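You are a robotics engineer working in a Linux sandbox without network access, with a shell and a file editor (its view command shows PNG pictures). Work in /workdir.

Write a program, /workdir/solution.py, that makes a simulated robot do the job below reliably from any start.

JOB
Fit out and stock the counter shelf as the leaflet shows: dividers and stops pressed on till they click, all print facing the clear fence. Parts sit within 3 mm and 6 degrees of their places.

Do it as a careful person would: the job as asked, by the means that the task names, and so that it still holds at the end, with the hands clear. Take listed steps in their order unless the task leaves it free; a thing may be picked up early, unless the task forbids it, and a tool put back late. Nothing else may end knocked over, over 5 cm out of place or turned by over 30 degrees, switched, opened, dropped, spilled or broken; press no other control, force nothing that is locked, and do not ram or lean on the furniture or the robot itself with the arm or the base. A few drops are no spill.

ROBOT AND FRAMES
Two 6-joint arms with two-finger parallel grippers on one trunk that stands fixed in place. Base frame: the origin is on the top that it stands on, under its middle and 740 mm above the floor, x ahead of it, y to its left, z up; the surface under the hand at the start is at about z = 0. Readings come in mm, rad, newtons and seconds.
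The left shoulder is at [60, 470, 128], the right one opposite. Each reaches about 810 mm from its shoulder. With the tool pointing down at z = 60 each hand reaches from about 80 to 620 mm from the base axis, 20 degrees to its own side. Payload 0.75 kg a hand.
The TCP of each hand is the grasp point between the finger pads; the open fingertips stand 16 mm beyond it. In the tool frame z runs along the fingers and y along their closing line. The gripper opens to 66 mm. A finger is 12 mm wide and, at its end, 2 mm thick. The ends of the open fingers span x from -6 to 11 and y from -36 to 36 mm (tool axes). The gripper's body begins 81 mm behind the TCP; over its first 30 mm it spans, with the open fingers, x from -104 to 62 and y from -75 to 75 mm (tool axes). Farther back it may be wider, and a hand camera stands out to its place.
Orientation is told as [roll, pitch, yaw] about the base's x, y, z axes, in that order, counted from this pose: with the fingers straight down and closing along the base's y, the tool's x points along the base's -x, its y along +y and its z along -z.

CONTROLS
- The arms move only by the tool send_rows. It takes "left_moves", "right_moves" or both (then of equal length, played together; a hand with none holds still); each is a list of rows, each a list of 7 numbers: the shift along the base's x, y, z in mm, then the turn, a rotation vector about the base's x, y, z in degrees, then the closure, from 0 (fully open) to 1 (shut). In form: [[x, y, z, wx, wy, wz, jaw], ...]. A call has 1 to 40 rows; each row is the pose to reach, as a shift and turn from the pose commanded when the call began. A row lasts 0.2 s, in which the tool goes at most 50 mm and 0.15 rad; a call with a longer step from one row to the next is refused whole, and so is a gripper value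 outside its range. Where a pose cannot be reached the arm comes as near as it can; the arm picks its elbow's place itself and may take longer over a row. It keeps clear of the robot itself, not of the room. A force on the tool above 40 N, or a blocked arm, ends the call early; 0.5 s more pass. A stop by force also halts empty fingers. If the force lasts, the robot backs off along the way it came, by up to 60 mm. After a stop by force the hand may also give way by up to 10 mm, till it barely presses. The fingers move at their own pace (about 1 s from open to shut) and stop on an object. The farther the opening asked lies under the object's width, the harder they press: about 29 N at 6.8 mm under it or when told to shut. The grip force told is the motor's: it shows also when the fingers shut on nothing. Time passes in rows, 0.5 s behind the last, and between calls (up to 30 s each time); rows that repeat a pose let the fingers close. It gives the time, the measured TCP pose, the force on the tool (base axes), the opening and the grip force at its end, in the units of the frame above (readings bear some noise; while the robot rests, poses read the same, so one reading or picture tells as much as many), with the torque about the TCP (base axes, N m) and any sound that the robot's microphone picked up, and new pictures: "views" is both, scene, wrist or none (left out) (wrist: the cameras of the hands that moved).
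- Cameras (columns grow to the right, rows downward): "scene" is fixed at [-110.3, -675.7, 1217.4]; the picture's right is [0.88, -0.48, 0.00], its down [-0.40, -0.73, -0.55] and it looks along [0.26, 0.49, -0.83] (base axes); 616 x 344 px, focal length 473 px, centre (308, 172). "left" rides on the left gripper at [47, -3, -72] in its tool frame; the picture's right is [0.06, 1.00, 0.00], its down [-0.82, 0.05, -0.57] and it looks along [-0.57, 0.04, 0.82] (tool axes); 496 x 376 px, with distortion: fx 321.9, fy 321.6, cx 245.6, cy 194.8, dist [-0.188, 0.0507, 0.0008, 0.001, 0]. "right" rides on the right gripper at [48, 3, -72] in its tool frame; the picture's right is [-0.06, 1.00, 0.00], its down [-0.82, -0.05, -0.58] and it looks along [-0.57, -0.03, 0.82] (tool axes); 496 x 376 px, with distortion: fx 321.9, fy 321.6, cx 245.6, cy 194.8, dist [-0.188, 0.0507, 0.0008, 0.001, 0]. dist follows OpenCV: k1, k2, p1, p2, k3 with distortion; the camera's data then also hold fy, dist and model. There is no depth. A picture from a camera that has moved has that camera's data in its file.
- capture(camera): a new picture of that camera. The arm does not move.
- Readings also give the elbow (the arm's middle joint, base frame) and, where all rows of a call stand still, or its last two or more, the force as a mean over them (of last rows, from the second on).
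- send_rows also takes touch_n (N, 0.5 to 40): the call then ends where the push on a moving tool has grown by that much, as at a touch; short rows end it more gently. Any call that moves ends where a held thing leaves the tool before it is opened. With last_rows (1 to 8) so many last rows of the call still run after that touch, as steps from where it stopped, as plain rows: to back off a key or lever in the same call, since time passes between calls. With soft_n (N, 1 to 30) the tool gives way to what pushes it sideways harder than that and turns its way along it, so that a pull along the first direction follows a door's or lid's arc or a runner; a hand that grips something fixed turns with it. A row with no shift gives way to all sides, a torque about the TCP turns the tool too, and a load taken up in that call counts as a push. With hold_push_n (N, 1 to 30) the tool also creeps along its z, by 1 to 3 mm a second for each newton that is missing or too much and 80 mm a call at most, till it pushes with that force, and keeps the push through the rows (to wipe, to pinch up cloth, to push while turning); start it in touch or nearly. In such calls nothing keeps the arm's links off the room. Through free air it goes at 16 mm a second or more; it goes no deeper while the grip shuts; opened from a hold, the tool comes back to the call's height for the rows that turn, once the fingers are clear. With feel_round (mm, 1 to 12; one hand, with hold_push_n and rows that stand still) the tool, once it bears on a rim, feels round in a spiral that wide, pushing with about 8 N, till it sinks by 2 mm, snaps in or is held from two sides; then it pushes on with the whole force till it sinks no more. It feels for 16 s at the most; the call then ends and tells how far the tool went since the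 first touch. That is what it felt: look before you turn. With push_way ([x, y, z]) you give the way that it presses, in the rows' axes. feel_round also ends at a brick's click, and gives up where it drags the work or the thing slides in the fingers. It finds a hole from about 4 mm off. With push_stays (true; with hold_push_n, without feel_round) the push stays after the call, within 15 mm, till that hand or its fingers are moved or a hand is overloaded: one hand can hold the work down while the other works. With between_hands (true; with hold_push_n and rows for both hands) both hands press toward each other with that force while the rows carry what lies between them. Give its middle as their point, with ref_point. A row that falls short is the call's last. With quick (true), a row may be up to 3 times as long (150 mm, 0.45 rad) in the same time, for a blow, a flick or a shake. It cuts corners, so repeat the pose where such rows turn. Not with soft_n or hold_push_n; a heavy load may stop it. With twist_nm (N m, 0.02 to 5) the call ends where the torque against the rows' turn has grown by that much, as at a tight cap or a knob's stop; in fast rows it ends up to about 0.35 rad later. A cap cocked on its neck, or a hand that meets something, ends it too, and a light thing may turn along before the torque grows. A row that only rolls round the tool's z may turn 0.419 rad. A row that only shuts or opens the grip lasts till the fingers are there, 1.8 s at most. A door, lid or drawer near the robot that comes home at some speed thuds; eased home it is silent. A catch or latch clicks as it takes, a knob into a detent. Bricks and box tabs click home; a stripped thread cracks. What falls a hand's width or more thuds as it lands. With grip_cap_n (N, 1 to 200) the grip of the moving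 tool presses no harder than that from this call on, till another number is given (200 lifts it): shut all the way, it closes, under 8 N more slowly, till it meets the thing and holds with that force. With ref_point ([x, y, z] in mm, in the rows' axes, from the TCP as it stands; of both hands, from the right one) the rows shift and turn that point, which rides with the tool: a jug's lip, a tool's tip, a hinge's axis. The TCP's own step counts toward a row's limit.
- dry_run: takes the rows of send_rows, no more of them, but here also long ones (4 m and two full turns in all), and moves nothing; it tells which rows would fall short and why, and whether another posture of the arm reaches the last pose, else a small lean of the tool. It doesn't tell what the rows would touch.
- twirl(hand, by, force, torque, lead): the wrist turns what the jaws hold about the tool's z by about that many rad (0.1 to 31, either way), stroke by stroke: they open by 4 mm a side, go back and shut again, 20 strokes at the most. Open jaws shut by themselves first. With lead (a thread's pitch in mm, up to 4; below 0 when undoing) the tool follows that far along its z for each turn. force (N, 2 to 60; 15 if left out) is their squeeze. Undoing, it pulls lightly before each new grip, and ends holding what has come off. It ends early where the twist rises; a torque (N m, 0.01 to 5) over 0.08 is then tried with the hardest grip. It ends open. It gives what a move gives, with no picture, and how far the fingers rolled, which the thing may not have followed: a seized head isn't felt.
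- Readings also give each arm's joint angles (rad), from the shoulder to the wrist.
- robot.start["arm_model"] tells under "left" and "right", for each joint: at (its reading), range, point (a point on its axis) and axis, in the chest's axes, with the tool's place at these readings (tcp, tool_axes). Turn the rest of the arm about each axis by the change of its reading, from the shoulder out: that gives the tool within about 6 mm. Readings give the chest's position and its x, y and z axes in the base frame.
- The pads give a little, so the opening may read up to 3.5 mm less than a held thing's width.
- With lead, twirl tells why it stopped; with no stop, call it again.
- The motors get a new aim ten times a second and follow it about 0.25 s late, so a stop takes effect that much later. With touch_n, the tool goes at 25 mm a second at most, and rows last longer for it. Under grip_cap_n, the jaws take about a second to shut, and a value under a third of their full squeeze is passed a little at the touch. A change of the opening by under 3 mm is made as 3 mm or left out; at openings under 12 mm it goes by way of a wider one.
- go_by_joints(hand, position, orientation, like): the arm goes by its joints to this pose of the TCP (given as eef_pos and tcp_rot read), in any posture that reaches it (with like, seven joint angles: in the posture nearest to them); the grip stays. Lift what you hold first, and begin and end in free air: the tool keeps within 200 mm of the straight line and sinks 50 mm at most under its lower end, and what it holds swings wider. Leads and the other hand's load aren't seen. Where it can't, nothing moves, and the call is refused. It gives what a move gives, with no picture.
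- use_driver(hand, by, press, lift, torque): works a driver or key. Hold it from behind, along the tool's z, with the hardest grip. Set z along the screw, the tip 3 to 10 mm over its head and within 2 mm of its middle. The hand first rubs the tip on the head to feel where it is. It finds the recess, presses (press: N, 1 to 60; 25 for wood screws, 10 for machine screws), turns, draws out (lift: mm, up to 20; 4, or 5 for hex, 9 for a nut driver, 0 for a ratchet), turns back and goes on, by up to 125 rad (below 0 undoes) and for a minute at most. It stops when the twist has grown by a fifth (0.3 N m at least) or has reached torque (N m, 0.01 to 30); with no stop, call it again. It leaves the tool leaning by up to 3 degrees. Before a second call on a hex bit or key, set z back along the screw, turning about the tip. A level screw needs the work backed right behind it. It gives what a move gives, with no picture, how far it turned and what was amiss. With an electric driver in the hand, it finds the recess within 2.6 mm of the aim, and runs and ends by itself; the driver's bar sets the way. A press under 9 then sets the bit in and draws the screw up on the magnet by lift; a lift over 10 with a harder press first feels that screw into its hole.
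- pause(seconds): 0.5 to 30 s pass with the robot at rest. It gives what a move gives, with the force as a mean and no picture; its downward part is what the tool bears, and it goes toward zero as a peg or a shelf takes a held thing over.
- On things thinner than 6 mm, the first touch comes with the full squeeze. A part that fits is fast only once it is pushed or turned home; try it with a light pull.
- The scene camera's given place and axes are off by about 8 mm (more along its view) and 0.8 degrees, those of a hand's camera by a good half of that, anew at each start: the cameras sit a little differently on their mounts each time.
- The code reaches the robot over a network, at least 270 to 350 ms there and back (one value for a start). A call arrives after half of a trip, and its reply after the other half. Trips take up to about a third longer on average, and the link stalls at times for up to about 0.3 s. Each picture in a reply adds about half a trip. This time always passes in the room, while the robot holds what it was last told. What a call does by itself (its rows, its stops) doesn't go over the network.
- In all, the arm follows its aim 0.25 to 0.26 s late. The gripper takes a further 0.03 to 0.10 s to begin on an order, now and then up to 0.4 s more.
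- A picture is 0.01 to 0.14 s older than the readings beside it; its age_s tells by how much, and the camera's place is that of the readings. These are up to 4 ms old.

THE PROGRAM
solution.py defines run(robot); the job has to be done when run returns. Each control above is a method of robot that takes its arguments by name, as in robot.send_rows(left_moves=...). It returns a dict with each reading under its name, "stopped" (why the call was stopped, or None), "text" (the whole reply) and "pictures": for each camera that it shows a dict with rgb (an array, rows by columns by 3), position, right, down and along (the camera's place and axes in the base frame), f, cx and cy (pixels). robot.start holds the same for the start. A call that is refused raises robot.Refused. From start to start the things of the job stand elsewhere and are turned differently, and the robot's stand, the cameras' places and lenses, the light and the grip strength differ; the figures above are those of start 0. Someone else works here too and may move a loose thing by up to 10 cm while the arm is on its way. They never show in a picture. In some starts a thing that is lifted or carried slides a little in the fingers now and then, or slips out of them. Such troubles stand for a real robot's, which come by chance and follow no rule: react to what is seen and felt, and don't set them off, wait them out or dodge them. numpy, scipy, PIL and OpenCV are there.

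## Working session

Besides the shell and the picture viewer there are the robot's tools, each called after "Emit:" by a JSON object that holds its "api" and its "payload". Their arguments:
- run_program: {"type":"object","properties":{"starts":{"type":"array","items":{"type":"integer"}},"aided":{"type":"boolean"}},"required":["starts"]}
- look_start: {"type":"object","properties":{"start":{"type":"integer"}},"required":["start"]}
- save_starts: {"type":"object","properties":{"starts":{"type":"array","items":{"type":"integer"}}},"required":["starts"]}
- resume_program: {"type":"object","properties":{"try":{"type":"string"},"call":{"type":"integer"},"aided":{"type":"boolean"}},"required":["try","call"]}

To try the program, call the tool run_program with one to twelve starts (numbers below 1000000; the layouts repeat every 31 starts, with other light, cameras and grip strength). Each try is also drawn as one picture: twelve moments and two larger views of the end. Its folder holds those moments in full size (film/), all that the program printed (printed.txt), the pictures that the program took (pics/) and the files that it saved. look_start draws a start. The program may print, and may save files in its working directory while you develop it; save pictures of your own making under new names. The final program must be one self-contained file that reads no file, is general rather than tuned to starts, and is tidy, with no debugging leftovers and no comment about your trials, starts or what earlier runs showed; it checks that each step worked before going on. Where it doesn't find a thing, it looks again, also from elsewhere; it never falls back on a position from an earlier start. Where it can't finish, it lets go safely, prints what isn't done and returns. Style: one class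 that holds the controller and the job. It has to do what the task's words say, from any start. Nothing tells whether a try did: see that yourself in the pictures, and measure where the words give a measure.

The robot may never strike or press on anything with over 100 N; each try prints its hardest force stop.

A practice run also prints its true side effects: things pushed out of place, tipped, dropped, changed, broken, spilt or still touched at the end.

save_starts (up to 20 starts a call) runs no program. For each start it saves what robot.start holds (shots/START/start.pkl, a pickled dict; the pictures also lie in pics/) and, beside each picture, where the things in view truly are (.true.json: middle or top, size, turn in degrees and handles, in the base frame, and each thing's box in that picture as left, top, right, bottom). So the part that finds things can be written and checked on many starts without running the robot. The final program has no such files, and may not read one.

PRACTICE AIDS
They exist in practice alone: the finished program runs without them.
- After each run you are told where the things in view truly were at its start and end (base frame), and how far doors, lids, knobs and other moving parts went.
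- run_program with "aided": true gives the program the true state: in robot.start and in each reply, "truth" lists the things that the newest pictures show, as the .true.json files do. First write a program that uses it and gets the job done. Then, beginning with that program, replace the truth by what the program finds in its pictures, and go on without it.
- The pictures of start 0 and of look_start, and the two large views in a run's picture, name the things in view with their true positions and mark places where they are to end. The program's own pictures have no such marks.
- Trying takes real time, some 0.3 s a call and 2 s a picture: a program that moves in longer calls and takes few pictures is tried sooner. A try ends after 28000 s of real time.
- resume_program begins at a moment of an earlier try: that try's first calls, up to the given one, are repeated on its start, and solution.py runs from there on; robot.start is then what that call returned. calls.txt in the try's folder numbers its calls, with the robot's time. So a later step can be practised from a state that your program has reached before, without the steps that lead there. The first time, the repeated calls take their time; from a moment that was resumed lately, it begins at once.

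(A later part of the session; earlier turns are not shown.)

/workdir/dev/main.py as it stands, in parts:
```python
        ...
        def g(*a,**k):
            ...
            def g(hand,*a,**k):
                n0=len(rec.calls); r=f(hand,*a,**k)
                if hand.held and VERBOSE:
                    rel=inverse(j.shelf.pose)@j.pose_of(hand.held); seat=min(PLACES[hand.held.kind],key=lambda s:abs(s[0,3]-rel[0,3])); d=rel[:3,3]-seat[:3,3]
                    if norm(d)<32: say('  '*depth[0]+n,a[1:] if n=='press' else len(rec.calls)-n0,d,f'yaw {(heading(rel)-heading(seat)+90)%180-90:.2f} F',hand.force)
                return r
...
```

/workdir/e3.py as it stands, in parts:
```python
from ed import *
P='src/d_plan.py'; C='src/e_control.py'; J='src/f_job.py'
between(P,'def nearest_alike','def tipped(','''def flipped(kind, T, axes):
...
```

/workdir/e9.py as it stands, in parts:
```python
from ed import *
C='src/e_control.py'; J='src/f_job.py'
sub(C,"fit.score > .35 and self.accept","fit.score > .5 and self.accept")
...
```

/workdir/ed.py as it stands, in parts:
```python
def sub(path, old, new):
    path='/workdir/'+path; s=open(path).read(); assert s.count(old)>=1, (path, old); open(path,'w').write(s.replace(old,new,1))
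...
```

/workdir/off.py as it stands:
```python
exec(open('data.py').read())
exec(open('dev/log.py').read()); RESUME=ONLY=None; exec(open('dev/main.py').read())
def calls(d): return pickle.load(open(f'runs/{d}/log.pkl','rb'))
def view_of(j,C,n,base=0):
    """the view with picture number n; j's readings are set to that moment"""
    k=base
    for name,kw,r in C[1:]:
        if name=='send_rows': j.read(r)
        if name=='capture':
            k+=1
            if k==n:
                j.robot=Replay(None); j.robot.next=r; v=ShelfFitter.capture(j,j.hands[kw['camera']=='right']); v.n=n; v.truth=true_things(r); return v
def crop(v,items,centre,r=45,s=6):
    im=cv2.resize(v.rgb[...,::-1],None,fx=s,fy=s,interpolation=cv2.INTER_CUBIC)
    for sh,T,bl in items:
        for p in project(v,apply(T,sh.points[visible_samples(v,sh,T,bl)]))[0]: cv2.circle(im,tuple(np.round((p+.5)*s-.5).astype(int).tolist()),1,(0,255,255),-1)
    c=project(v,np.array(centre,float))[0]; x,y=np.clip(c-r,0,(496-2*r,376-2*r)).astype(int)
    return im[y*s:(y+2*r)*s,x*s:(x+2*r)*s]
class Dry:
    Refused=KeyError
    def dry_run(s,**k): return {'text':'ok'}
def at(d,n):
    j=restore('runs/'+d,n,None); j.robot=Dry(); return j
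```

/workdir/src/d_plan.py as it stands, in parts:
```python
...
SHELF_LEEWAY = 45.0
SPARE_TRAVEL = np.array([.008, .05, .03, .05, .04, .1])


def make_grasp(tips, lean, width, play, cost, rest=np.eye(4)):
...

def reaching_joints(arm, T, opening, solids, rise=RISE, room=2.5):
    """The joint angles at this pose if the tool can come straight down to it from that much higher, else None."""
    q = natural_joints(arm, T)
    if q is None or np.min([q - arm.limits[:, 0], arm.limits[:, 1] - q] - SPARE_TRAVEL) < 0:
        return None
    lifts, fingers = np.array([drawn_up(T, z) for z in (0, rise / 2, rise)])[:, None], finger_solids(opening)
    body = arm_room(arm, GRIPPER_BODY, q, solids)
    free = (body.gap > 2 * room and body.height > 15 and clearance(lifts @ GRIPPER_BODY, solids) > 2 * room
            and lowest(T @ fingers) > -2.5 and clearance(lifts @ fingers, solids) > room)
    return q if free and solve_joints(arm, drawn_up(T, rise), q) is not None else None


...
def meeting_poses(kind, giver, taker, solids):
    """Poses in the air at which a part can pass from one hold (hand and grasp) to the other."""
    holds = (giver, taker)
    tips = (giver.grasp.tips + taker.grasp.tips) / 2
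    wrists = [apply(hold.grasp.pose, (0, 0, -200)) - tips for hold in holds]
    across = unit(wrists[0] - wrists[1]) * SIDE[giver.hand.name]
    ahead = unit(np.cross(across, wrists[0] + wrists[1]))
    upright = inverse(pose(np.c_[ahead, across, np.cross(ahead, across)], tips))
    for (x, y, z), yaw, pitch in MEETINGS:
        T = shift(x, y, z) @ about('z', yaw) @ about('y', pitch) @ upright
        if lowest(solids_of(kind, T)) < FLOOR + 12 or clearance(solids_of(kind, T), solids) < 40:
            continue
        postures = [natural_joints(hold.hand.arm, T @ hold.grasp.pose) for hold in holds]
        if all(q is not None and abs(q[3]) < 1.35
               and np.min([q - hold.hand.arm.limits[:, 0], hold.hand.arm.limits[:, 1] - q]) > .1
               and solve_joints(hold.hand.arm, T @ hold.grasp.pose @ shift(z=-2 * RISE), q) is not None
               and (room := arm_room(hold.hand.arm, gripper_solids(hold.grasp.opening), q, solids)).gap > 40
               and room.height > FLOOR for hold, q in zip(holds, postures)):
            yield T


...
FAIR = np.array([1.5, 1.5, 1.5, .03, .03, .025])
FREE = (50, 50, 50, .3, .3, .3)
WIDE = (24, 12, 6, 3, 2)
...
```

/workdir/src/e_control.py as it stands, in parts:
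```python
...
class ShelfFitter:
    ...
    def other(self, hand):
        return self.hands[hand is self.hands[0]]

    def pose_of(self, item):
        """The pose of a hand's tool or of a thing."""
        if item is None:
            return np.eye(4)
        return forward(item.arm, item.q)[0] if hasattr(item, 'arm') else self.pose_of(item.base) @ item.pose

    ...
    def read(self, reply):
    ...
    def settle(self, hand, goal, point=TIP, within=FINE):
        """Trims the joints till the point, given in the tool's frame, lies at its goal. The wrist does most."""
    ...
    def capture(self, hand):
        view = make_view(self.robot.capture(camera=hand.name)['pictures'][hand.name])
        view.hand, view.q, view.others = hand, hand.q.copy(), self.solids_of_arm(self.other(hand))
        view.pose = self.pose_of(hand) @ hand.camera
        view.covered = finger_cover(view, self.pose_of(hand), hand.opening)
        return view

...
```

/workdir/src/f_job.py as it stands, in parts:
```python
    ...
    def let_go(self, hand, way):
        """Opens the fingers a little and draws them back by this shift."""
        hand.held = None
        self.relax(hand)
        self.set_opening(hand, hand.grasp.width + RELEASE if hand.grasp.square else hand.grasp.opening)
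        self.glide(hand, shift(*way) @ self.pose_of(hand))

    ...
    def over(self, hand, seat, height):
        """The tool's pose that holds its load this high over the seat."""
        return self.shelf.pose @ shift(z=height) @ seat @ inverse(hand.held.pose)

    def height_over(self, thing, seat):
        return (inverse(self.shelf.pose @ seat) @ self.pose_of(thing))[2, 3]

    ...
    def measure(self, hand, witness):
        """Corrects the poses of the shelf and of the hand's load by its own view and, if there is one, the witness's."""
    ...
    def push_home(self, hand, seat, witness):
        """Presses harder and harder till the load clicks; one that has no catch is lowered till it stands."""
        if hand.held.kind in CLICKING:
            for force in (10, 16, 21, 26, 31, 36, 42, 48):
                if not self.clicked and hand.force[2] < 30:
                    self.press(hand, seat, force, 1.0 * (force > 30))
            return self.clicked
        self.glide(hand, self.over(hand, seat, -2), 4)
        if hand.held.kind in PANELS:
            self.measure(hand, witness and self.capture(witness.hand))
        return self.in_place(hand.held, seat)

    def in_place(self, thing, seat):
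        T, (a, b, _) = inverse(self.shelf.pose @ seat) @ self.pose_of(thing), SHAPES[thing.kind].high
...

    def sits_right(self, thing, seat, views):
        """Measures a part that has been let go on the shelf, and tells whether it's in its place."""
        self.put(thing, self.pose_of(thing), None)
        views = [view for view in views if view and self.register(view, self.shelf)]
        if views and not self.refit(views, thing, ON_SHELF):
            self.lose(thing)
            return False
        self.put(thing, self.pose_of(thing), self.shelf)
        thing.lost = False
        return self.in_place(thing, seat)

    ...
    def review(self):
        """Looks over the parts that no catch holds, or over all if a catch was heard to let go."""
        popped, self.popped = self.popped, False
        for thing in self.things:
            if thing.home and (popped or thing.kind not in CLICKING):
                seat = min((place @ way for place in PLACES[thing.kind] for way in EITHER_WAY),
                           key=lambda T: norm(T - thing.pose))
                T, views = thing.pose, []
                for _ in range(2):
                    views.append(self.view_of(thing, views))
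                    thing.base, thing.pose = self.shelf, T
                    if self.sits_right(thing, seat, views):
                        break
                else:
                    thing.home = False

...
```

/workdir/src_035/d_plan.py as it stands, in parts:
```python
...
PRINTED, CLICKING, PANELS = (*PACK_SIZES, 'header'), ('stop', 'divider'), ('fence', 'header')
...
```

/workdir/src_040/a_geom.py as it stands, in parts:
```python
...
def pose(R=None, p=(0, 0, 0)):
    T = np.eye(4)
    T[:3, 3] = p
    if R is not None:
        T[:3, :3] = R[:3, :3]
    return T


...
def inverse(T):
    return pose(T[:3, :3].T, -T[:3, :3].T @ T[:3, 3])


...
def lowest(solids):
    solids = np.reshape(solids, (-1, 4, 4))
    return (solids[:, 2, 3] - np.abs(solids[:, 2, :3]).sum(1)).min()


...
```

```bash
cd /workdir; for d in runs/044_start2[1-8]; do awk '/^== (green|blue|red)/{p=1} /^== header/{p=0} p' $d/say.txt | grep -E "^ *(measure view|settle|glide|press|sits_right)" | grep -v "glide 1 .* \(1[5-9]\|2[0-9]\)\.[0-9]\]" | sed -E 's/ +/ /g; s/yaw.*F/F/; s/measure view[0-9]+/M/; s/sits_right/S/; s/\[ ?-?[0-9]+ -33 18\] \) -> //' | cut -c1-90 ; done | head -120
```

```text
 M [-75.6 -30.5 71.2] [ 1. -1.1 -0.5] true [-75.1 -31.1 72. ] yaw 0 tilt 0
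 glide 1 [ 0.6 -1.6 12.6] F [ 2.8 7.7 -2.6]
 settle 5 [ 0.3 -0.5 15.2] F [ 1.3 3.4 -2.9]
 glide 1 [-1.8 -1.5 11.8] F [ 0.4 2. -1. ]
 press (7, 0) [3.1 2. 5.7] F [-0.4 -1.8 -2.1]
 glide 1 [ 1.5 -0.5 -0.4] F [ 0.5 -1.3 2.8]
 S(green True [ 2.2 0.5 -0.9] true [-77.2 -33.5 52. ] yaw 0 tilt 0
 M [ 12.3 -31.5 84. ] [-0.1 0.1 -0.1] true [ 12.3 -32.4 85. ] yaw 0 tilt 0
 settle 2 [-0.2 -0. 13.9] F [-0.3 0. -0.2]
 glide 1 [-1.4 1. 6.7] F [0.1 0.6 0.8]
 glide 1 [-0.4 0.6 -0.3] F [1.5 1.1 8.1]
 S(blue True [-1.5 0.5 -0.5] true [ 8.4 -34. 63. ] yaw 0 tilt 0
 M [ 90.5 -29.9 75.3] [ 1.4 -0.2 0.2] true [ 89.8 -31.6 76. ] yaw 0 tilt 1
 glide 1 [ 1.3 -1.3 13. ] F [ 1.6 7.5 -2.3]
 settle 6 [ 0.3 0.3 14.6] F [ 0. -0.7 -3.4]
 glide 1 [-2.4 0.2 11.9] F [-0.4 -0.8 -0.3]
 press (7, 0) [-1.4 3.5 9. ] F [-0.5 -2.3 -3.1]
 press (7, 2) [0.4 4. 3.3] F [-0.4 -1.3 -2.4]
 glide 1 [-1.8 -0.2 -0.1] F [1.3 3.8 0.4]
 S(red True [-2.1 -0.9 -0.3] true [ 86.4 -34.5 56. ] yaw -1 tilt 0
 S(fence [ 0 -64 18] ) -> True [-0.9 0.6 -0.5] true [ -1. -63.7 35. ] yaw -180 tilt 0
 S(green False [ 3.2 -0.2 -1. ] true [-77.2 -33.5 52. ] yaw 0 tilt 0
 S(green True [ 2. -0.6 -0.3] true [-77.2 -33.5 52. ] yaw 0 tilt 0
 S(blue True [-0.6 1.1 0.4] true [ 8.4 -34. 63. ] yaw 0 tilt 0
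 S(red True [-2. -1.1 -0.3] true [ 86.4 -34.5 56. ] yaw -1 tilt 0
 M [ 12.8 -33.7 80.6] [ 0.1 0.9 -0. ] true [ 13.8 -33.3 80. ] yaw 0 tilt 0
 glide 1 [ 2.6 0.5 12.7] F [-1.8 -2.7 -1.5]
 settle 8 [ 0.2 -1.1 14.4] F [-0.1 -3.9 -2.1]
 glide 1 [-1.4 0.7 7.1] F [1. 0.4 0.9]
 glide 1 [-0.9 0.1 0.5] F [-0.9 -1.1 8.7]
 S(blue True [-0.5 0.2 0. ] true [ 9.7 -32.5 63. ] yaw 0 tilt 0
 M [ 91.3 -36. 72.9] [-0.2 -1.1 0.3] true [ 91. -35.3 72. ] yaw 1 tilt 0
 settle 1 [-0.1 0.2 14. ] F [0.2 0.8 0.2]
 glide 1 [1. 0.1 6.3] F [-0.3 1.2 -0.6]
 glide 1 [-0.7 0.4 0.6] F [-0.3 -0.3 4.2]
 S(red True [-0.1 0.1 0. ] true [ 88.8 -31.4 56. ] yaw 0 tilt 0
 M [-79.6 -33.6 76.6] [-0.1 -0.9 0.5] true [-79.3 -34.2 76. ] yaw 1 tilt 1
 settle 3 [-0.2 0.3 13.6] F [-0.8 3.2 -2.3]
 glide 1 [ 2.1 -0.3 8.6] F [ 0.5 -0.6 -1. ]
 press (7, 0) [-2.1 -1.9 1.1] F [ 0.5 -1.2 -0.8]
 glide 1 [ 0.2 -0.5 0.2] F [-0.4 0.4 5. ]
 S(green True [ 0.1 -0.8 -0.1] true [-78.3 -34.1 52. ] yaw 0 tilt 0
 S(fence [ 0 -64 18] ) -> True [1.2 0.1 0.2] true [ 0.4 -64.1 35. ] yaw 0 tilt 0
 S(green True [-0.2 -1.5 -0.5] true [-78.3 -34.1 52. ] yaw 0 tilt 0
 S(blue True [-1.3 -1.1 -1.1] true [ 9.7 -32.5 63. ] yaw 0 tilt 0
 S(red True [-0.6 -0.5 -0.6] true [ 88.8 -31.4 56. ] yaw 0 tilt 0
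 M [-77.3 -36. 80.3] [-1.3 0.3 -0.1] true [-76.7 -36.7 80. ] yaw 0 tilt 1
 settle 5 [ 0.2 0. 13.3] F [-1.4 -5.2 -3.9]
 glide 1 [-1.1 2.1 9.5] F [ 0.1 1.2 -1.5]
 press (7, 0) [2.3 1.1 4.7] F [-0.4 0.8 -1.1]
 glide 1 [ 0.7 -0.7 0.4] F [ 0.5 -0.1 1.8]
 S(green True [ 1. -0.7 0.1] true [-77.6 -33.7 52. ] yaw 0 tilt 0
 glide 1 [ 0.1 -1. 23. ] F [-0.9 1.1 -1. ]
 M [ 89.7 -33.6 76.8] [ 0.2 -0.5 0.1] true [ 90.4 -34.6 77. ] yaw 0 tilt 0
 glide 1 [-0.7 -0.2 14.7] F [-1.7 0.8 -0.6]
 settle 1 [ 0.2 0. 12.8] F [-0.3 -1.1 -1.3]
 glide 1 [-0.2 0.3 8.1] F [ 0.2 0. -1. ]
 press (7, 0) [ 1.9 -0.6 3. ] F [ 1.1 1.3 -0.6]
 glide 1 [ 1.3 -0.2 0. ] F [ 0.2 -0.5 8.8]
 S(red True [ 1.4 -0.9 0. ] true [ 90.4 -33.6 56. ] yaw 0 tilt 0
 M [ 8.5 -34.9 81.2] [-0. 0. 0.1] true [ 8.4 -35.2 81. ] yaw 0 tilt 0
 glide 1 [-0.2 0.1 14.1] F [-0.5 0.8 -0.4]
 settle 8 [-0.5 0.5 14.1] F [ 0.4 -1.9 0.4]
 glide 1 [ 0. -0.3 8. ] F [-0.1 -0.3 -0.4]
 press (7, 0) [-2.3 -1.7 2.9] F [-0.3 -2.4 0.5]
 glide 1 [-0.7 -0.7 -0.3] F [-0.2 -0.5 9.1]
 S(blue True [-0.8 -0.9 -0.1] true [ 9.4 -34.2 63. ] yaw 0 tilt 0
 S(fence [ 0 -64 18] ) -> True [-0.9 1.4 -0.2] true [ -0.1 -64. 35. ] yaw 0 tilt 0
 S(green True [ 1.4 -1.5 -0.4] true [-77.6 -33.7 52. ] yaw 0 tilt 0
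 S(blue False [-1.3 -2.6 -1.1] true [ 9.4 -34.2 63. ] yaw 0 tilt 0
 S(blue True [-1. -1.2 -0.3] true [ 9.4 -34.2 63. ] yaw 0 tilt 0
 S(red True [ 1.7 -1.1 -0.6] true [ 90.4 -33.6 56. ] yaw 0 tilt 0
 M [ 13.6 -33.2 85.3] [1.1 0.5 0.2] true [ 13. -33. 86.] yaw 0 tilt 1
 glide 1 [ 2.3 -1.9 11. ] F [-1.7 -4.3 -0.6]
 settle 4 [ 0.2 -0.4 13.6] F [-1.3 -3.6 -1.8]
 glide 1 [-2.9 1.4 10.2] F [-0.3 1.5 7.6]
 press (7, 0) [-2.9 1.4 10.2] F [-0.1 0.3 7.2]
 press (7, 2) [1.7 0.2 6.2] F [-0.5 -0.4 0. ]
 glide 1 [-2.1 -2.1 -0.7] F [0.9 1.2 8.1]
 glide 1 [ 0.6 -3.6 14.3] F [ 1.3 0. -2.7]
 M [ 10.4 -35.1 78.6] [-0.4 -0. 0.1] true [ 10. -35. 79.] yaw 0 tilt 1
 settle 6 [ 0. 0. 12.9] F [-1.1 -3.2 -1.1]
 glide 1 [-2.3 -0. 7.6] F [0.5 0.5 1.2]
 press (7, 0) [ 1.2 -2.3 3.4] F [0.4 1.6 0.5]
 glide 1 [-0.8 -1.4 0.9] F [-0.3 0.2 4.8]
 S(blue True [-1. -1.9 0. ] true [ 9. -34. 63.] yaw 0 tilt 0
 M [ 90.7 -33.5 74.6] [-0.7 -0.7 0.4] true [ 91. -34. 74.] yaw 1 tilt 1
 glide 1 [ 0.5 -0.3 12.8] F [ 0.9 1.1 -1. ]
 settle 3 [-0. -0.3 13.7] F [-0.7 -2.1 -2. ]
 glide 1 [-2.8 2.7 11.7] F [ 0.1 0.4 -0.2]
 press (7, 0) [-0.2 0.9 9.6] F [ 0.7 1.1 -1.2]
 press (7, 2) [1.5 0.2 5.8] F [-0.6 0.3 -0.8]
 glide 1 [-2. 0.5 1.3] F [-0.1 0.8 -1.2]
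 S(red True [-1.9 -0.9 0.2] true [ 87. -32. 56.] yaw 1 tilt 0
 M [-78.7 -33.6 72.3] [ 0.3 -0.2 -0.3] true [-79. -34. 72.] yaw 0 tilt 1
 glide 1 [ 1.5 -0.3 15. ] F [-0.3 -0.7 -0.9]
 settle 8 [-2. -0.7 14.1] F [-1.3 2.4 -3.8]
 glide 1 [ 2.3 -1.1 8.9] F [ 1.6 -3.8 -2.8]
 press (7, 0) [-2. -1.3 5.7] F [ 0.1 1.6 -1.6]
 glide 1 [1.5 0.4 0.6] F [-1.6 0.3 10.4]
 S(green True [1.6 0.6 0. ] true [-78. -33. 52.] yaw 1 tilt 0
 S(fence [ 0 -64 18] ) -> True [-0.9 3.8 -0.4] true [ 0. -64. 35.] yaw 0 tilt 0
 S(green True [ 0.9 -0.5 -0.2] true [-78. -33. 52.] yaw 1 tilt 0
 S(blue False [-2.1 -2.4 -0.7] true [ 9. -34. 63.] yaw 0 tilt 0
 S(blue False [-1.7 -1.7 -0.3] true [ 9. -34. 63.] yaw 0 tilt 0
 S(red True [-1.3 0.1 -0.4] true [ 87. -32. 56.] yaw 1 tilt 0
 M [ 12.2 -33.6 81.7] [-0. 0.3 0.3] true [ 12. -33. 82.] yaw 0 tilt 0
 glide 1 [ 1.6 -0.3 13.9] F [-1.6 -3.9 -1.7]
 settle 2 [-0.4 -0.3 13.6] F [-1.9 -4.3 -1.2]
 glide 1 [-1.9 0.5 9.3] F [-0.1 0.3 0.3]
 press (7, 0) [-0.3 0.2 6.5] F [0.3 0.5 0.5]
 glide 1 [-0.4 -1.2 -0.3] F [-0.3 -0.9 10. ]
 S(blue True [-1.1 -2.1 -0.1] true [ 9. -34. 63.] yaw 0 tilt 0
 S(fence [ 0 -64 18] ) -> False [-1.9 6.2 -0.1] true [ 0. -64. 35.] yaw 0 tilt 0
 S(fence [ 0 -64 18] ) -> True [-0.6 4.2 -1.3] true [ 0. -64. 35.] yaw 0 tilt 0
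 S(green True [ 1. -0.5 -0.3] true [-78. -33. 52.] yaw 1 tilt 0
 S(blue True [-1.2 -1.6 -0.6] true [ 9. -34. 63.] yaw 0 tilt 0
 S(red True [-1.3 0.4 -0.7] true [ 87. -32. 56.] yaw 1 tilt 0
 M [ 11.8 -35.1 80.8] [-0.3 0.2 -0. ] true [ 11. -35. 81.] yaw 0 tilt 0
 glide 1 [ 1.8 -2.2 12.7] F [-1.8 -4.1 -2. ]
```

```bash
cd /workdir; grep -n -A32 "no way to bring" runs/044_start24/say.txt | cut -c1-170; echo; grep -B7 -A3 "no path to" runs/044_start2[56]/say.txt | cut -c1-170 | sed 's/runs.044_//'; grep -B6 -A4 "not got through" runs/044_start27/say.txt | cut -c1-170
```

```text
299:  TROUBLE there is no way to bring the green to its place
300-recover() #613 t1231 r802
301-  search_again(green) #613 t1231 r802
302-    register(view129 shelf) -> False 0.71/81
303-    register(view130 shelf) -> True 0.70/321
304-    register(view131 shelf) -> True 0.60/876
305-    hunt hunt129.pkl green [  24.2 -128.1    0. ] 32s [([22.0, -128.0, 34.0], 0, np.float64(0.55), 574), ([22.0, -128.0, 34.0], 0, np.float64(0.55), 574), ([25.0, -13
306-    refit green v132r 0.82/204 [ 0.7 -0.3  2.3] [-0.3 -0.7  0.2] 
307-  search_again() -> True
308-== green #623
309-  read_print(green) #623 t1280 r853
310-    refit green v133r 0.80/166 [ 1.5 -0.2 -0.4] [ 0.2  0.4 -0. ] 
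311-plan(green) -> way(66.2 leftg(x-25 c34.6) spot[390 180   0])
312-pick_up(left green g(x-25 c34.6)) #626 t1283 r864
313-  refit green v134l 0.91/128 [ 3.2 -2.8  0.4] [-0.4  0.5 -0. ] 
314-  refit green v135l 0.82/136 [-0.1 -0.1 -0.2] [-0.1  0.1  0. ] 
315-set_down(left [390 180   0]) #641 t1319 r874
316-  send left False None None [-3.3  6.1 -5.2] OOR #642
317-  TROUBLE the left hand has not got through
318-recover() #642 t1330 r882
319-== green #642
320-plan(green) -> way(8.0 leftg(x-25 c0.0) spot[390 180   0])
321-set_down(left [390 180   0]) #642 t1330 r887
322-  refit green v136l 0.17/84 [-0.1 -0.  -0.7] [-0.6  0.6 -0.1] FAILED
323-  refit green v136l 0.20/87 [-1.5 -2.2  0.5] [-1.7  1.2 -0.2] FAILED
324-  refit green v136l 0.21/112 [-3.4 -5.6  1. ] [-8.4  4.8  0.4] FAILED
325-== green #650
326-plan(green) -> way(0.0 leftg(x0 c0.0) > leftg(x0 c0.0))
327-pick_up(left green g(x0 c0.0)) #650 t1352 r905
328-  refit green v137l 0.86/127 [-9.1 -4.8  3. ] [  0.2  -0.2 -14.4] 
329-  refit green v138l 0.89/119 [ 0.4  0.2 -0.1] [ 0.1 -0.  -0. ] 
330-insert(left [-79 -33  18]) #660 t1373 r914
331-  refit shelf v139l 0.77/341 [ 2.1 -1.  -0.3] [-0.6  0.6  0.2] 

start25/say.txt-plan(stop) -> way(8.1 rightg(x0 c0.1) > leftg(x0 c0.0) meet)
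start25/say.txt-pick_up(right stop g(x0 c0.1)) #249 t467 r307
start25/say.txt-  refit stop v65r 0.87/124 [0.6 1.1 0.3] [ 0.3 -0.4  0.2] 
start25/say.txt-  refit stop v66r 0.78/113 [-0.1 -0.4 -0.2] [0.2 0.2 0.2] 
start25/say.txt-hand_over(right ?) #260 t490 r314
start25/say.txt-  refit stop v67r 0.84/81 [ 0.1 -0.7  0.2] [-1.1 -0.1 -0.1] 
start25/say.txt-  refit stop v68l 0.51/116 [-3.7 -0.5  2.6] [-4.6 -0.5  1.1] 
start25/say.txt:  TROUBLE no path to the held stop
start25/say.txt-recover() #265 t504 r321
start25/say.txt-== stop #265
start25/say.txt-plan(stop) -> way(8.0 rightg(x0 c0.0) > leftg(x0 c0.0) meet)
--
start26/say.txt-plan(stop) -> way(8.0 rightg(x0 c0.0) > leftg(x0 c0.0) meet)
start26/say.txt-pick_up(right stop g(x0 c0.0)) #127 t290 r218
start26/say.txt-  refit stop v52r 0.82/120 [-0.8 -1.7  1.2] [ 0.1  1.1 -0.1] 
start26/say.txt-  refit stop v53r 0.83/120 [-0.2  0.1 -0.5] [0.1 0.2 0. ] 
start26/say.txt-hand_over(right ?) #138 t318 r225
start26/say.txt-  refit stop v54r 0.70/85 [ 0.1 -0.6  1.3] [ 3.9  0.1 -0.6] 
start26/say.txt-  refit stop v55l 0.64/134 [1.4 6.5 2.6] [-5.   3.1 -2.3] 
start26/say.txt:  TROUBLE no path to the held stop
start26/say.txt-recover() #143 t332 r233
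start26/say.txt-== stop #143
start26/say.txt-plan(stop) -> way(8.0 rightg(x-0 c0.0) > leftg(x0 c0.0) meet)
start26/say.txt-hand_over(right ?) #143 t332 r234
start26/say.txt-  refit stop v56r 0.40/85 [ 0.1  2.1 -0. ] [-3.7 -0.1  0.3] FAILED
start26/say.txt-  refit stop v56r 0.68/86 [-1.3 -6.4 -2.7] [ 5.3 -2.3  0.8] 
start26/say.txt-  refit stop v57l 0.55/125 [ 0.8  2.2 -0.9] [-5.2  1.2  1.5] 
start26/say.txt:  TROUBLE no path to the held stop
start26/say.txt-recover() #148 t350 r243
start26/say.txt-== stop #148
start26/say.txt-plan(stop) -> way(8.0 rightg(x-0 c0.0) > leftg(x0 c0.0) meet)
plan(divider) -> way(3.6 leftg(x0 c1.8) > leftg(x0 c1.8))
pick_up(left divider g(x0 c1.8)) #362 t755 r503
  refit divider v90l 0.79/208 [-0.5  0.2 -0. ] [ 0.6 -0.1 -0. ] 
  refit divider v91l 0.72/192 [-0.2 -0.1 -0.7] [-0.5 -0.2  0.2] 
insert(left [-25   0  18]) #373 t777 r511
  send left False None None [-0.6  1.   0.6] OOR #374
  TROUBLE the left hand has not got through
recover() #374 t784 r515
== divider #374
plan(divider) -> way(5.0 leftg(x1 c0.0) > leftg(x1 c0.0))
insert(left [-25   0  18]) #374 t784 r516
```

```bash
cd /workdir; cat > q1.py <<'E'
from off import *
np.set_printoptions(precision=2)
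for d,ns in (('044_start26',(143,148)),('044_start25',(265,))):
    C=calls(d)
    for n in ns:
        j=at(d,n); h=[h for h in j.hands if not h.held][0]; g=j.other(h)
        print(d,n,[C[k][0] for k in range(n-5,n+1)],[ (C[k][2].get('stopped'), 'out of reach' in C[k][2]['text']) for k in range(n-3,n+1)])
        k=max(k for k in range(n+1) if C[k][0]=='capture')
        k=max(m for m in range(k) if C[m][0]=='send_rows'); j.read(C[k][2])
        print(h.name,h.q,'\n',h.arm.limits.T, '\n giver',g.q, j.pose_of(g.held)[:3,3])
C=calls('044_start27'); print([l[:400] for l in C[374][2]['text'].split('\n') if 'reach' in l], len(C[374][1]['left_moves']),C[373][2]['left_joint angles'],C[374][2]['left_joint angles'],C[374][2]['left_eef_pos'])
C=calls('044_start24'); print([l[:400] for l in C[642][2]['text'].split('\n') if 'reach' in l], len(C[642][1]['left_moves']),C[641][2]['left_joint angles'],C[642][2]['left_joint angles'],C[642][2]['left_eef_pos'])
E
python3 q1.py
```

```text
044_start26 143 ['send_rows', 'send_rows', 'capture', 'send_rows', 'send_rows', 'capture'] [(None, False), (None, False), (None, False), (None, False)]
left [ 1.03  0.08  1.83  0.82  0.68 -2.72] 
 [[-1.1  -1.74  0.55 -2.97  0.15 -2.97]
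 [ 1.33  1.14  3.03  2.97  2.12  2.97]] 
 giver [ 0.97 -0.08  2.13  0.96  0.51 -1.2 ] [232.92 -66.89 144.83]
044_start26 148 ['capture', 'send_rows', 'send_rows', 'capture', 'send_rows', 'capture'] [(None, False), (None, False), (None, False), (None, False)]
left [ 0.89  0.22  1.69  0.89  0.81 -2.85] 
 [[-1.1  -1.74  0.55 -2.97  0.15 -2.97]
 [ 1.33  1.14  3.03  2.97  2.12  2.97]] 
 giver [ 0.79  0.06  2.01  1.08  0.64 -1.43] [298.61 -74.03 128.75]
044_start25 265 ['send_rows', 'send_rows', 'capture', 'send_rows', 'send_rows', 'capture'] [(None, False), (None, False), (None, False), (None, False)]
left [ 0.85  0.13  1.74  1.06  0.74 -2.94] 
 [[-1.1  -1.74  0.55 -2.97  0.15 -2.97]
 [ 1.33  1.14  3.03  2.97  2.12  2.97]] 
 giver [0.78 0.   1.93 0.93 0.74 1.92] [299.42 -73.65 188.09]
['left hand out of reach, approached as far as the arm can: row 31 (row 31: the arm is stretched; short by 10.0 mm and 0.0 rad)'] 33 [0.997, 0.414, 0.0, 1.534, 0.278, 1.445, 0.983] [1.265, 0.993, 0.0, 0.257, -0.38, 1.847, -1.984] [300.5, -55.1, 149.7]
['left hand out of reach, approached as far as the arm can: row 39 (row 39: joint 5 at its end (1 is at the shoulder); short by 4.0 mm and 0.017 rad)'] 40 [1.3, 0.674, 0.0, 1.326, 1.091, 1.133, -1.838] [1.098, 0.737, 0.0, 0.628, -1.026, 2.189, 1.56] [386.0, 139.1, 265.4]
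```

```bash
cd /workdir; cat > p1.py <<'E'
from ed import *
sub('src/d_plan.py','''        if all(q is not None and abs(q[3]) < 1.35
               and np.min([q - hold.hand.arm.limits[:, 0], hold.hand.arm.limits[:, 1] - q]) > .1
''','''        if all(q is not None and abs(q[3]) < 1.35 and has_travel(hold.hand.arm, q, MEETING_TRAVEL)
''')
sub('src/d_plan.py','''    if q is None or np.min([q - arm.limits[:, 0], arm.limits[:, 1] - q] - SPARE_TRAVEL) < 0:
''','''    if q is None or not has_travel(arm, q, SPARE_TRAVEL):
''')
sub('src/d_plan.py','''def reaching_joints(''','''def has_travel(arm, q, spare):
    """Whether each joint can still turn this far either way."""
    return (np.minimum(q - arm.limits[:, 0], arm.limits[:, 1] - q) >= spare).all()


def reaching_joints(''')
sub('src/d_plan.py','''SPARE_TRAVEL = np.array([.008, .05, .03, .05, .04, .1])
''','''SPARE_TRAVEL = np.array([.008, .05, .03, .05, .04, .1])
MEETING_TRAVEL = np.array([.1, .1, .1, .1, .1, .35])
''')
sub('src/f_job.py','''                hand.held = None
            if lowest(''','''                hand.held = None
            elif hand.held:
                hand.held.pose = inverse(hand.grasp.pose)
            if lowest(''')
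sub('src/f_job.py','''            self.measure(hand, witness and self.capture(witness.hand))
        return self.in_place''','''            self.measure(hand, witness and self.capture(witness.hand))
        elif self.height_over(hand.held, seat) < 4:
            self.settle(hand, self.over(hand, seat, -.7), hand.held.pose[:3, 3], STANDING)
        return self.in_place''')
sub('src/d_plan.py','''FREE = (50''','''STANDING = np.array([.7, .7, 1.7, .03, .03, .015])
FREE = (50''')
sub('src/f_job.py','''        """Looks over the parts that no catch holds, or over all if a catch was heard to let go."""''','''        """Looks over the printed parts, or over all if a catch was heard to let go."""''')
sub('src/f_job.py','''(popped or thing.kind not in CLICKING)''','''(popped or thing.kind in PRINTED)''')
E
python3 p1.py; ./mk.sh None None
```

```text
2443 lines
```

Emit:
{"api": "run_program", "payload": {"starts": [60,61,70,71,74,47,51,62], "aided": true}}

```text
start 60: the program ran to its end; ended at 1767 s after 1006 calls; force stops 0; side effects: none; picture: runs/045_start60/film.png
truly, at the start (base frame, mm): counter shelf middle [255.0, 9.0, 19.0], turned 75.0 degrees; front fence middle [402.0, -154.0, 25.0], turned -90.0 degrees; header board middle [450.0, -154.0, 76.0], turned -90.0 degrees; dish bar pack middle [1.0, -147.0, 34.0], turned 22.0 degrees; freshener pack middle [298.0, -330.0, 45.0], turned -107.0 degrees; rose soap pack middle [254.0, -230.0, 38.0], turned 71.0 degrees; lane divider middle [266.0, 255.0, 28.0], turned -90.0 degrees; lane divider middle [133.0, 281.0, 28.0], turned -84.0 degrees; lane divider middle [279.0, 334.0, 28.0], turned -104.0 degrees; lane divider middle [308.0, 404.0, 28.0], turned -87.0 degrees; back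 stop middle [176.0, 227.0, 6.0], turned -169.0 degrees; back stop middle [215.0, 398.0, 6.0], turned 81.0 degrees; back stop middle [478.0, 386.0, 6.0], turned -136.0 degrees; figure three tile middle [345.0, 543.0, 35.0], turned -90.0 degrees; figure four tile middle [275.0, 567.0, 35.0], turned -90.0 degrees; figure one tile middle [345.0, 591.0, 35.0], turned -90.0 degrees
truly, at the end (base frame, mm): counter shelf middle [177.0, 10.0, 19.0], turned 74.0 degrees; front fence middle [238.0, -8.0, 35.0], turned -106.0 degrees; header board middle [111.0, 29.0, 86.0], turned 74.0 degrees; dish bar pack middle [187.0, -75.0, 52.0], turned 75.0 degrees; freshener pack middle [212.0, 10.0, 63.0], turned 74.0 degrees; rose soap pack middle [233.0, 86.0, 56.0], turned 74.0 degrees; lane divider middle [140.0, -117.0, 46.0], turned -106.0 degrees; lane divider middle [189.0, 53.0, 46.0], turned 74.0 degrees; lane divider middle [170.0, -13.0, 46.0], turned 74.0 degrees; lane divider middle [213.0, 138.0, 46.0], turned 74.0 degrees; back stop middle [179.0, 20.0, 39.0], turned 75.0 degrees; back stop middle [200.0, 96.0, 39.0], turned 75.0 degrees; back stop middle [154.0, -65.0, 39.0], turned 74.0 degrees; figure three tile middle [345.0, 543.0, 35.0], turned -90.0 degrees; figure four tile middle [275.0, 567.0, 35.0], turned -90.0 degrees; figure one tile middle [345.0, 591.0, 35.0], turned -90.0 degrees
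Trouble: the shelf is not where it was.
Trouble: the shelf was not found.
The shelf is fitted out and stocked.

start 61: the program ran to its end; ended at 1552 s after 949 calls; force stops 0; side effects: none; picture: runs/045_start61/film.png
truly, at the start (base frame, mm): counter shelf middle [225.0, 56.0, 19.0], turned -142.0 degrees; front fence middle [459.0, -162.0, 25.0], turned -94.0 degrees; header board middle [507.0, -165.0, 76.0], turned -94.0 degrees; dish bar pack middle [387.0, -253.0, 34.0], turned -74.0 degrees; freshener pack middle [243.0, -255.0, 45.0], turned -29.0 degrees; rose soap pack middle [176.0, -356.0, 38.0], turned -148.0 degrees; lane divider middle [341.0, 239.0, 28.0], turned -87.0 degrees; lane divider middle [306.0, 287.0, 28.0], turned -102.0 degrees; lane divider middle [341.0, 335.0, 28.0], turned -93.0 degrees; lane divider middle [289.0, 421.0, 28.0], turned -122.0 degrees; back stop middle [133.0, 328.0, 6.0], turned 73.0 degrees; back stop middle [492.0, 156.0, 6.0], turned -32.0 degrees; back stop middle [183.0, 255.0, 6.0], turned -104.0 degrees; figure three tile middle [395.0, 543.0, 35.0], turned -90.0 degrees; figure four tile middle [325.0, 567.0, 35.0], turned -90.0 degrees; figure one tile middle [395.0, 591.0, 35.0], turned -90.0 degrees
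truly, at the end (base frame, mm): counter shelf middle [225.0, 56.0, 19.0], turned -142.0 degrees; front fence middle [186.0, 107.0, 35.0], turned -142.0 degrees; header board middle [265.0, 4.0, 86.0], turned -142.0 degrees; dish bar pack middle [267.0, 130.0, 52.0], turned -142.0 degrees; freshener pack middle [197.0, 75.0, 63.0], turned -142.0 degrees; rose soap pack middle [135.0, 27.0, 56.0], turned -141.0 degrees; lane divider middle [120.0, -26.0, 46.0], turned 38.0 degrees; lane divider middle [330.0, 137.0, 46.0], turned 38.0 degrees; lane divider middle [190.0, 29.0, 46.0], turned 38.0 degrees; lane divider middle [244.0, 71.0, 46.0], turned -142.0 degrees; back stop middle [155.0, 1.0, 39.0], turned 38.0 degrees; figure four tile middle [325.0, 567.0, 35.0], turned -90.0 degrees; figure three tile middle [395.0, 543.0, 35.0], turned -90.0 degrees; figure five tile middle [325.0, 615.0, 35.0], turned -90.0 degrees; figure one tile middle [395.0, 591.0, 35.0], turned -90.0 degrees; figure nine tile middle [395.0, 639.0, 35.0], turned -90.0 degrees
The shelf is fitted out and stocked.

start 70: the program ran to its end; ended at 1513 s after 860 calls; force stops 0; side effects: none; picture: runs/045_start70/film.png
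truly, at the start (base frame, mm): counter shelf middle [260.0, -100.0, 19.0], turned -90.0 degrees; front fence middle [393.0, -268.0, 25.0], turned -99.0 degrees; header board middle [440.0, -276.0, 76.0], turned -99.0 degrees; dish bar pack middle [108.0, -193.0, 34.0], turned 80.0 degrees; freshener pack middle [126.0, -323.0, 45.0], turned -39.0 degrees; rose soap pack middle [277.0, -509.0, 38.0], turned -79.0 degrees; lane divider middle [192.0, 93.0, 28.0], turned -65.0 degrees; lane divider middle [342.0, 143.0, 28.0], turned -71.0 degrees; lane divider middle [265.0, 193.0, 28.0], turned -86.0 degrees; lane divider middle [258.0, 274.0, 28.0], turned -99.0 degrees; back stop middle [104.0, 185.0, 6.0], turned 130.0 degrees; back stop middle [394.0, -71.0, 6.0], turned -160.0 degrees; back stop middle [433.0, 255.0, 6.0], turned -136.0 degrees; figure three tile middle [345.0, 393.0, 35.0], turned -90.0 degrees; figure four tile middle [275.0, 417.0, 35.0], turned -90.0 degrees; figure one tile middle [345.0, 441.0, 35.0], turned -90.0 degrees
truly, at the end (base frame, mm): counter shelf middle [260.0, -100.0, 19.0], turned -90.0 degrees; front fence middle [196.0, -101.0, 35.0], turned -90.0 degrees; header board middle [326.0, -101.0, 86.0], turned -90.0 degrees; dish bar pack middle [228.0, -22.0, 52.0], turned -90.0 degrees; freshener pack middle [228.0, -110.0, 63.0], turned -90.0 degrees; rose soap pack middle [227.0, -188.0, 56.0], turned -90.0 degrees; lane divider middle [260.0, 33.0, 46.0], turned -90.0 degrees; lane divider middle [260.0, -233.0, 46.0], turned -90.0 degrees; lane divider middle [260.0, -76.0, 46.0], turned -90.0 degrees; lane divider middle [260.0, -144.0, 46.0], turned 90.0 degrees; back stop middle [261.0, -21.0, 39.0], turned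 -90.0 degrees; figure nine tile middle [345.0, 489.0, 35.0], turned -90.0 degrees; figure one tile middle [345.0, 441.0, 35.0], turned -90.0 degrees; figure five tile middle [275.0, 465.0, 35.0], turned -90.0 degrees; figure holder middle [310.0, 465.0, 8.0], turned -90.0 degrees; top bar middle [435.0, 505.0, 13.0], turned -90.0 degrees
The shelf is fitted out and stocked.

start 71: the program ran to its end; ended at 1663 s after 980 calls; force stops 0; side effects: none; picture: runs/045_start71/film.png
truly, at the start (base frame, mm): counter shelf middle [260.0, -50.0, 19.0], turned -90.0 degrees; front fence middle [385.0, -155.0, 25.0], turned -91.0 degrees; header board middle [433.0, -156.0, 76.0], turned -91.0 degrees; dish bar pack middle [286.0, -335.0, 34.0], turned -78.0 degrees; freshener pack middle [124.0, -354.0, 45.0], turned 154.0 degrees; lane divider middle [181.0, 135.0, 28.0], turned -91.0 degrees; lane divider middle [347.0, 189.0, 28.0], turned -64.0 degrees; lane divider middle [212.0, 248.0, 28.0], turned -85.0 degrees; lane divider middle [302.0, 338.0, 28.0], turned -120.0 degrees; back stop middle [146.0, -96.0, 6.0], turned -99.0 degrees; back stop middle [402.0, 333.0, 6.0], turned -19.0 degrees; back stop middle [432.0, 261.0, 6.0], turned -38.0 degrees; figure three tile middle [345.0, 443.0, 35.0], turned -90.0 degrees; counter shelf leaflet middle [606.0, 154.0, 133.0], turned -90.0 degrees; figure four tile middle [275.0, 467.0, 35.0], turned -90.0 degrees; figure one tile middle [345.0, 491.0, 35.0], turned -90.0 degrees
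truly, at the end (base frame, mm): counter shelf middle [260.0, -50.0, 19.0], turned -90.0 degrees; front fence middle [196.0, -50.0, 35.0], turned -90.0 degrees; header board middle [326.0, -50.0, 86.0], turned -90.0 degrees; dish bar pack middle [228.0, 28.0, 52.0], turned -90.0 degrees; freshener pack middle [227.0, -60.0, 63.0], turned -90.0 degrees; rose soap pack middle [227.0, -138.0, 56.0], turned -90.0 degrees; lane divider middle [260.0, 83.0, 46.0], turned 90.0 degrees; lane divider middle [260.0, -94.0, 46.0], turned -90.0 degrees; lane divider middle [260.0, -183.0, 46.0], turned -90.0 degrees; lane divider middle [260.0, -26.0, 46.0], turned 90.0 degrees; back stop middle [261.0, 29.0, 39.0], turned -91.0 degrees; figure nine tile middle [345.0, 539.0, 35.0], turned -90.0 degrees; figure one tile middle [345.0, 491.0, 35.0], turned -90.0 degrees; figure five tile middle [275.0, 515.0, 35.0], turned -90.0 degrees; figure seven tile middle [345.0, 587.0, 35.0], turned -90.0 degrees; rupee tile middle [275.0, 563.0, 35.0], turned -90.0 degrees
Trouble: the blue is not where it was.
Trouble: the left hand has not got through.
The shelf is fitted out and stocked.

start 74: the program ran to its end; ended at 1622 s after 832 calls; force stops 0; side effects: none; picture: runs/045_start74/film.png
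truly, at the start (base frame, mm): counter shelf middle [170.0, -20.0, 19.0], turned 98.0 degrees; front fence middle [450.0, -154.0, 25.0], turned -90.0 degrees; header board middle [498.0, -154.0, 76.0], turned -90.0 degrees; dish bar pack middle [335.0, -121.0, 34.0], turned 85.0 degrees; freshener pack middle [438.0, 51.0, 45.0], turned -112.0 degrees; rose soap pack middle [153.0, -250.0, 38.0], turned 37.0 degrees; lane divider middle [387.0, 141.0, 28.0], turned -118.0 degrees; lane divider middle [314.0, 246.0, 28.0], turned -91.0 degrees; lane divider middle [229.0, 192.0, 28.0], turned -89.0 degrees; lane divider middle [173.0, 340.0, 28.0], turned -124.0 degrees; back stop middle [515.0, 43.0, 6.0], turned 107.0 degrees; back stop middle [485.0, 142.0, 6.0], turned 45.0 degrees; figure three tile middle [395.0, 493.0, 35.0], turned -90.0 degrees; figure one tile middle [395.0, 541.0, 35.0], turned -90.0 degrees; figure four tile middle [325.0, 517.0, 35.0], turned -90.0 degrees; figure nine tile middle [395.0, 589.0, 35.0], turned -90.0 degrees
truly, at the end (base frame, mm): counter shelf middle [170.0, -20.0, 19.0], turned 98.0 degrees; front fence middle [234.0, -11.0, 35.0], turned -82.0 degrees; header board middle [105.0, -29.0, 86.0], turned 98.0 degrees; dish bar pack middle [214.0, -93.0, 52.0], turned 98.0 degrees; freshener pack middle [201.0, -6.0, 63.0], turned 98.0 degrees; rose soap pack middle [191.0, 71.0, 56.0], turned 98.0 degrees; lane divider middle [164.0, 24.0, 46.0], turned 98.0 degrees; lane divider middle [151.0, 112.0, 46.0], turned 98.0 degrees; lane divider middle [189.0, -152.0, 46.0], turned 98.0 degrees; lane divider middle [173.0, -44.0, 46.0], turned -82.0 degrees; back stop middle [181.0, -98.0, 39.0], turned -82.0 degrees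; back stop middle [157.0, 68.0, 39.0], turned 98.0 degrees; back stop middle [168.0, -10.0, 39.0], turned -82.0 degrees; figure five tile middle [325.0, 565.0, 35.0], turned -90.0 degrees; figure one tile middle [395.0, 541.0, 35.0], turned -90.0 degrees; rupee tile middle [325.0, 613.0, 35.0], turned -90.0 degrees
Trouble: the red is not where it was.
The shelf is fitted out and stocked.

start 47: the program ran to its end; ended at 1476 s after 767 calls; force stops 0; side effects: none; picture: runs/045_start47/film.png
truly, at the start (base frame, mm): counter shelf middle [262.0, 4.0, 19.0], turned -136.0 degrees; front fence middle [456.0, -190.0, 25.0], turned -90.0 degrees; header board middle [504.0, -190.0, 76.0], turned -90.0 degrees; dish bar pack middle [394.0, -331.0, 34.0], turned -78.0 degrees; freshener pack middle [302.0, -240.0, 45.0], turned 14.0 degrees; rose soap pack middle [271.0, -337.0, 38.0], turned 104.0 degrees; lane divider middle [253.0, 194.0, 28.0], turned -95.0 degrees; lane divider middle [208.0, 256.0, 28.0], turned -87.0 degrees; lane divider middle [308.0, 301.0, 28.0], turned -84.0 degrees; lane divider middle [214.0, 360.0, 28.0], turned -81.0 degrees; back stop middle [465.0, 120.0, 6.0], turned 39.0 degrees; back stop middle [495.0, 39.0, 6.0], turned -122.0 degrees; back stop middle [399.0, 221.0, 6.0], turned -120.0 degrees; figure three tile middle [395.0, 493.0, 35.0], turned -90.0 degrees; figure one tile middle [395.0, 541.0, 35.0], turned -90.0 degrees; figure four tile middle [325.0, 517.0, 35.0], turned -90.0 degrees
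truly, at the end (base frame, mm): counter shelf middle [262.0, 4.0, 19.0], turned -136.0 degrees; front fence middle [218.0, 51.0, 35.0], turned 44.0 degrees; header board middle [307.0, -44.0, 86.0], turned -136.0 degrees; dish bar pack middle [295.0, 81.0, 52.0], turned -137.0 degrees; freshener pack middle [232.0, 21.0, 63.0], turned -136.0 degrees; rose soap pack middle [175.0, -33.0, 56.0], turned -136.0 degrees; lane divider middle [166.0, -88.0, 46.0], turned 44.0 degrees; lane divider middle [230.0, -27.0, 46.0], turned -136.0 degrees; lane divider middle [358.0, 96.0, 46.0], turned -137.0 degrees; lane divider middle [280.0, 21.0, 46.0], turned -136.0 degrees; back stop middle [255.0, -3.0, 39.0], turned -136.0 degrees; back stop middle [319.0, 58.0, 39.0], turned -136.0 degrees; figure one tile middle [395.0, 541.0, 35.0], turned -90.0 degrees; rupee tile middle [325.0, 613.0, 35.0], turned -90.0 degrees; figure nine tile middle [395.0, 589.0, 35.0], turned -90.0 degrees; figure seven tile middle [395.0, 637.0, 35.0], turned -90.0 degrees
The shelf is fitted out and stocked.

start 51: the program ran to its end; ended at 1082 s after 602 calls; force stops 0; side effects: none; picture: runs/045_start51/film.png
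truly, at the start (base frame, mm): counter shelf middle [232.0, -112.0, 19.0], turned -14.0 degrees; front fence middle [456.0, -316.0, 25.0], turned -96.0 degrees; header board middle [503.0, -321.0, 76.0], turned -96.0 degrees; dish bar pack middle [159.0, -307.0, 34.0], turned 134.0 degrees; freshener pack middle [218.0, -413.0, 45.0], turned -153.0 degrees; rose soap pack middle [318.0, -284.0, 38.0], turned 147.0 degrees; lane divider middle [420.0, 98.0, 28.0], turned -119.0 degrees; lane divider middle [178.0, 155.0, 28.0], turned -84.0 degrees; lane divider middle [316.0, 200.0, 28.0], turned -77.0 degrees; lane divider middle [324.0, 251.0, 28.0], turned -81.0 degrees; back stop middle [217.0, 99.0, 6.0], turned -140.0 degrees; back stop middle [442.0, 214.0, 6.0], turned 134.0 degrees; back stop middle [327.0, 89.0, 6.0], turned -5.0 degrees; panel holder middle [480.0, -318.0, 13.0], turned -96.0 degrees; figure three tile middle [395.0, 393.0, 35.0], turned -90.0 degrees; counter shelf leaflet middle [622.0, 104.0, 133.0], turned -85.0 degrees
truly, at the end (base frame, mm): counter shelf middle [274.0, -112.0, 19.0], turned -13.0 degrees; front fence middle [456.0, -316.0, 25.0], turned -96.0 degrees; header board middle [503.0, -321.0, 76.0], turned -96.0 degrees; dish bar pack middle [159.0, -307.0, 34.0], turned 134.0 degrees; freshener pack middle [218.0, -413.0, 45.0], turned -153.0 degrees; rose soap pack middle [289.0, -339.0, 38.0], turned 140.0 degrees; lane divider middle [317.0, -122.0, 46.0], turned 166.0 degrees; lane divider middle [273.0, 27.0, 28.0], turned -91.0 degrees; lane divider middle [250.0, -106.0, 46.0], turned 167.0 degrees; lane divider middle [403.0, -143.0, 46.0], turned -14.0 degrees; back stop middle [198.0, -93.0, 39.0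], turned -13.0 degrees; back stop middle [284.0, -114.0, 39.0], turned -13.0 degrees; back stop middle [360.0, -132.0, 39.0], turned -13.0 degrees; rupee tile middle [325.0, 513.0, 35.0], turned -90.0 degrees; figure five tile middle [325.0, 465.0, 35.0], turned -90.0 degrees; figure seven tile middle [395.0, 537.0, 35.0], turned -90.0 degrees
Not done: 1 x divider, 1 x fence, 1 x green, 1 x blue, 1 x red, 1 x header.

start 62: the program ran to its end; ended at 1609 s after 941 calls; force stops 0; side effects: none; picture: runs/045_start62/film.png
truly, at the start (base frame, mm): counter shelf middle [260.0, -50.0, 19.0], turned -90.0 degrees; front fence middle [407.0, -239.0, 25.0], turned -90.0 degrees; header board middle [455.0, -239.0, 76.0], turned -90.0 degrees; dish bar pack middle [192.0, -293.0, 34.0], turned -169.0 degrees; freshener pack middle [212.0, -371.0, 45.0], turned 14.0 degrees; rose soap pack middle [554.0, -263.0, 38.0], turned 72.0 degrees; lane divider middle [239.0, 160.0, 28.0], turned -88.0 degrees; lane divider middle [186.0, 199.0, 28.0], turned -84.0 degrees; lane divider middle [222.0, 258.0, 28.0], turned -93.0 degrees; lane divider middle [192.0, 328.0, 28.0], turned -96.0 degrees; back stop middle [117.0, 92.0, 6.0], turned -137.0 degrees; back stop middle [328.0, 119.0, 7.0], turned 0.0 degrees; back stop middle [387.0, 283.0, 6.0], turned -18.0 degrees; figure three tile middle [345.0, 443.0, 35.0], turned -90.0 degrees; counter shelf leaflet middle [597.0, 58.0, 133.0], turned -90.0 degrees; panel holder middle [431.0, -239.0, 13.0], turned -90.0 degrees
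truly, at the end (base frame, mm): counter shelf middle [260.0, -50.0, 19.0], turned -90.0 degrees; front fence middle [196.0, -50.0, 35.0], turned -90.0 degrees; header board middle [326.0, -50.0, 86.0], turned -90.0 degrees; dish bar pack middle [227.0, 29.0, 52.0], turned -90.0 degrees; freshener pack middle [228.0, -60.0, 63.0], turned -90.0 degrees; rose soap pack middle [228.0, -138.0, 56.0], turned -90.0 degrees; lane divider middle [260.0, -94.0, 46.0], turned -90.0 degrees; lane divider middle [260.0, 83.0, 46.0], turned -90.0 degrees; lane divider middle [260.0, -183.0, 46.0], turned 90.0 degrees; lane divider middle [260.0, -26.0, 46.0], turned 90.0 degrees; figure one tile middle [345.0, 491.0, 35.0], turned -90.0 degrees; figure nine tile middle [345.0, 539.0, 35.0], turned -90.0 degrees; figure five tile middle [275.0, 515.0, 35.0], turned -90.0 degrees; figure four tile middle [275.0, 467.0, 35.0], turned -90.0 degrees; rupee tile middle [275.0, 563.0, 35.0], turned -90.0 degrees; figure three tile middle [345.0, 443.0, 35.0], turned -90.0 degrees
Trouble: the header does not go home.
Trouble: the header does not sit right.
The shelf is fitted out and stocked.
```

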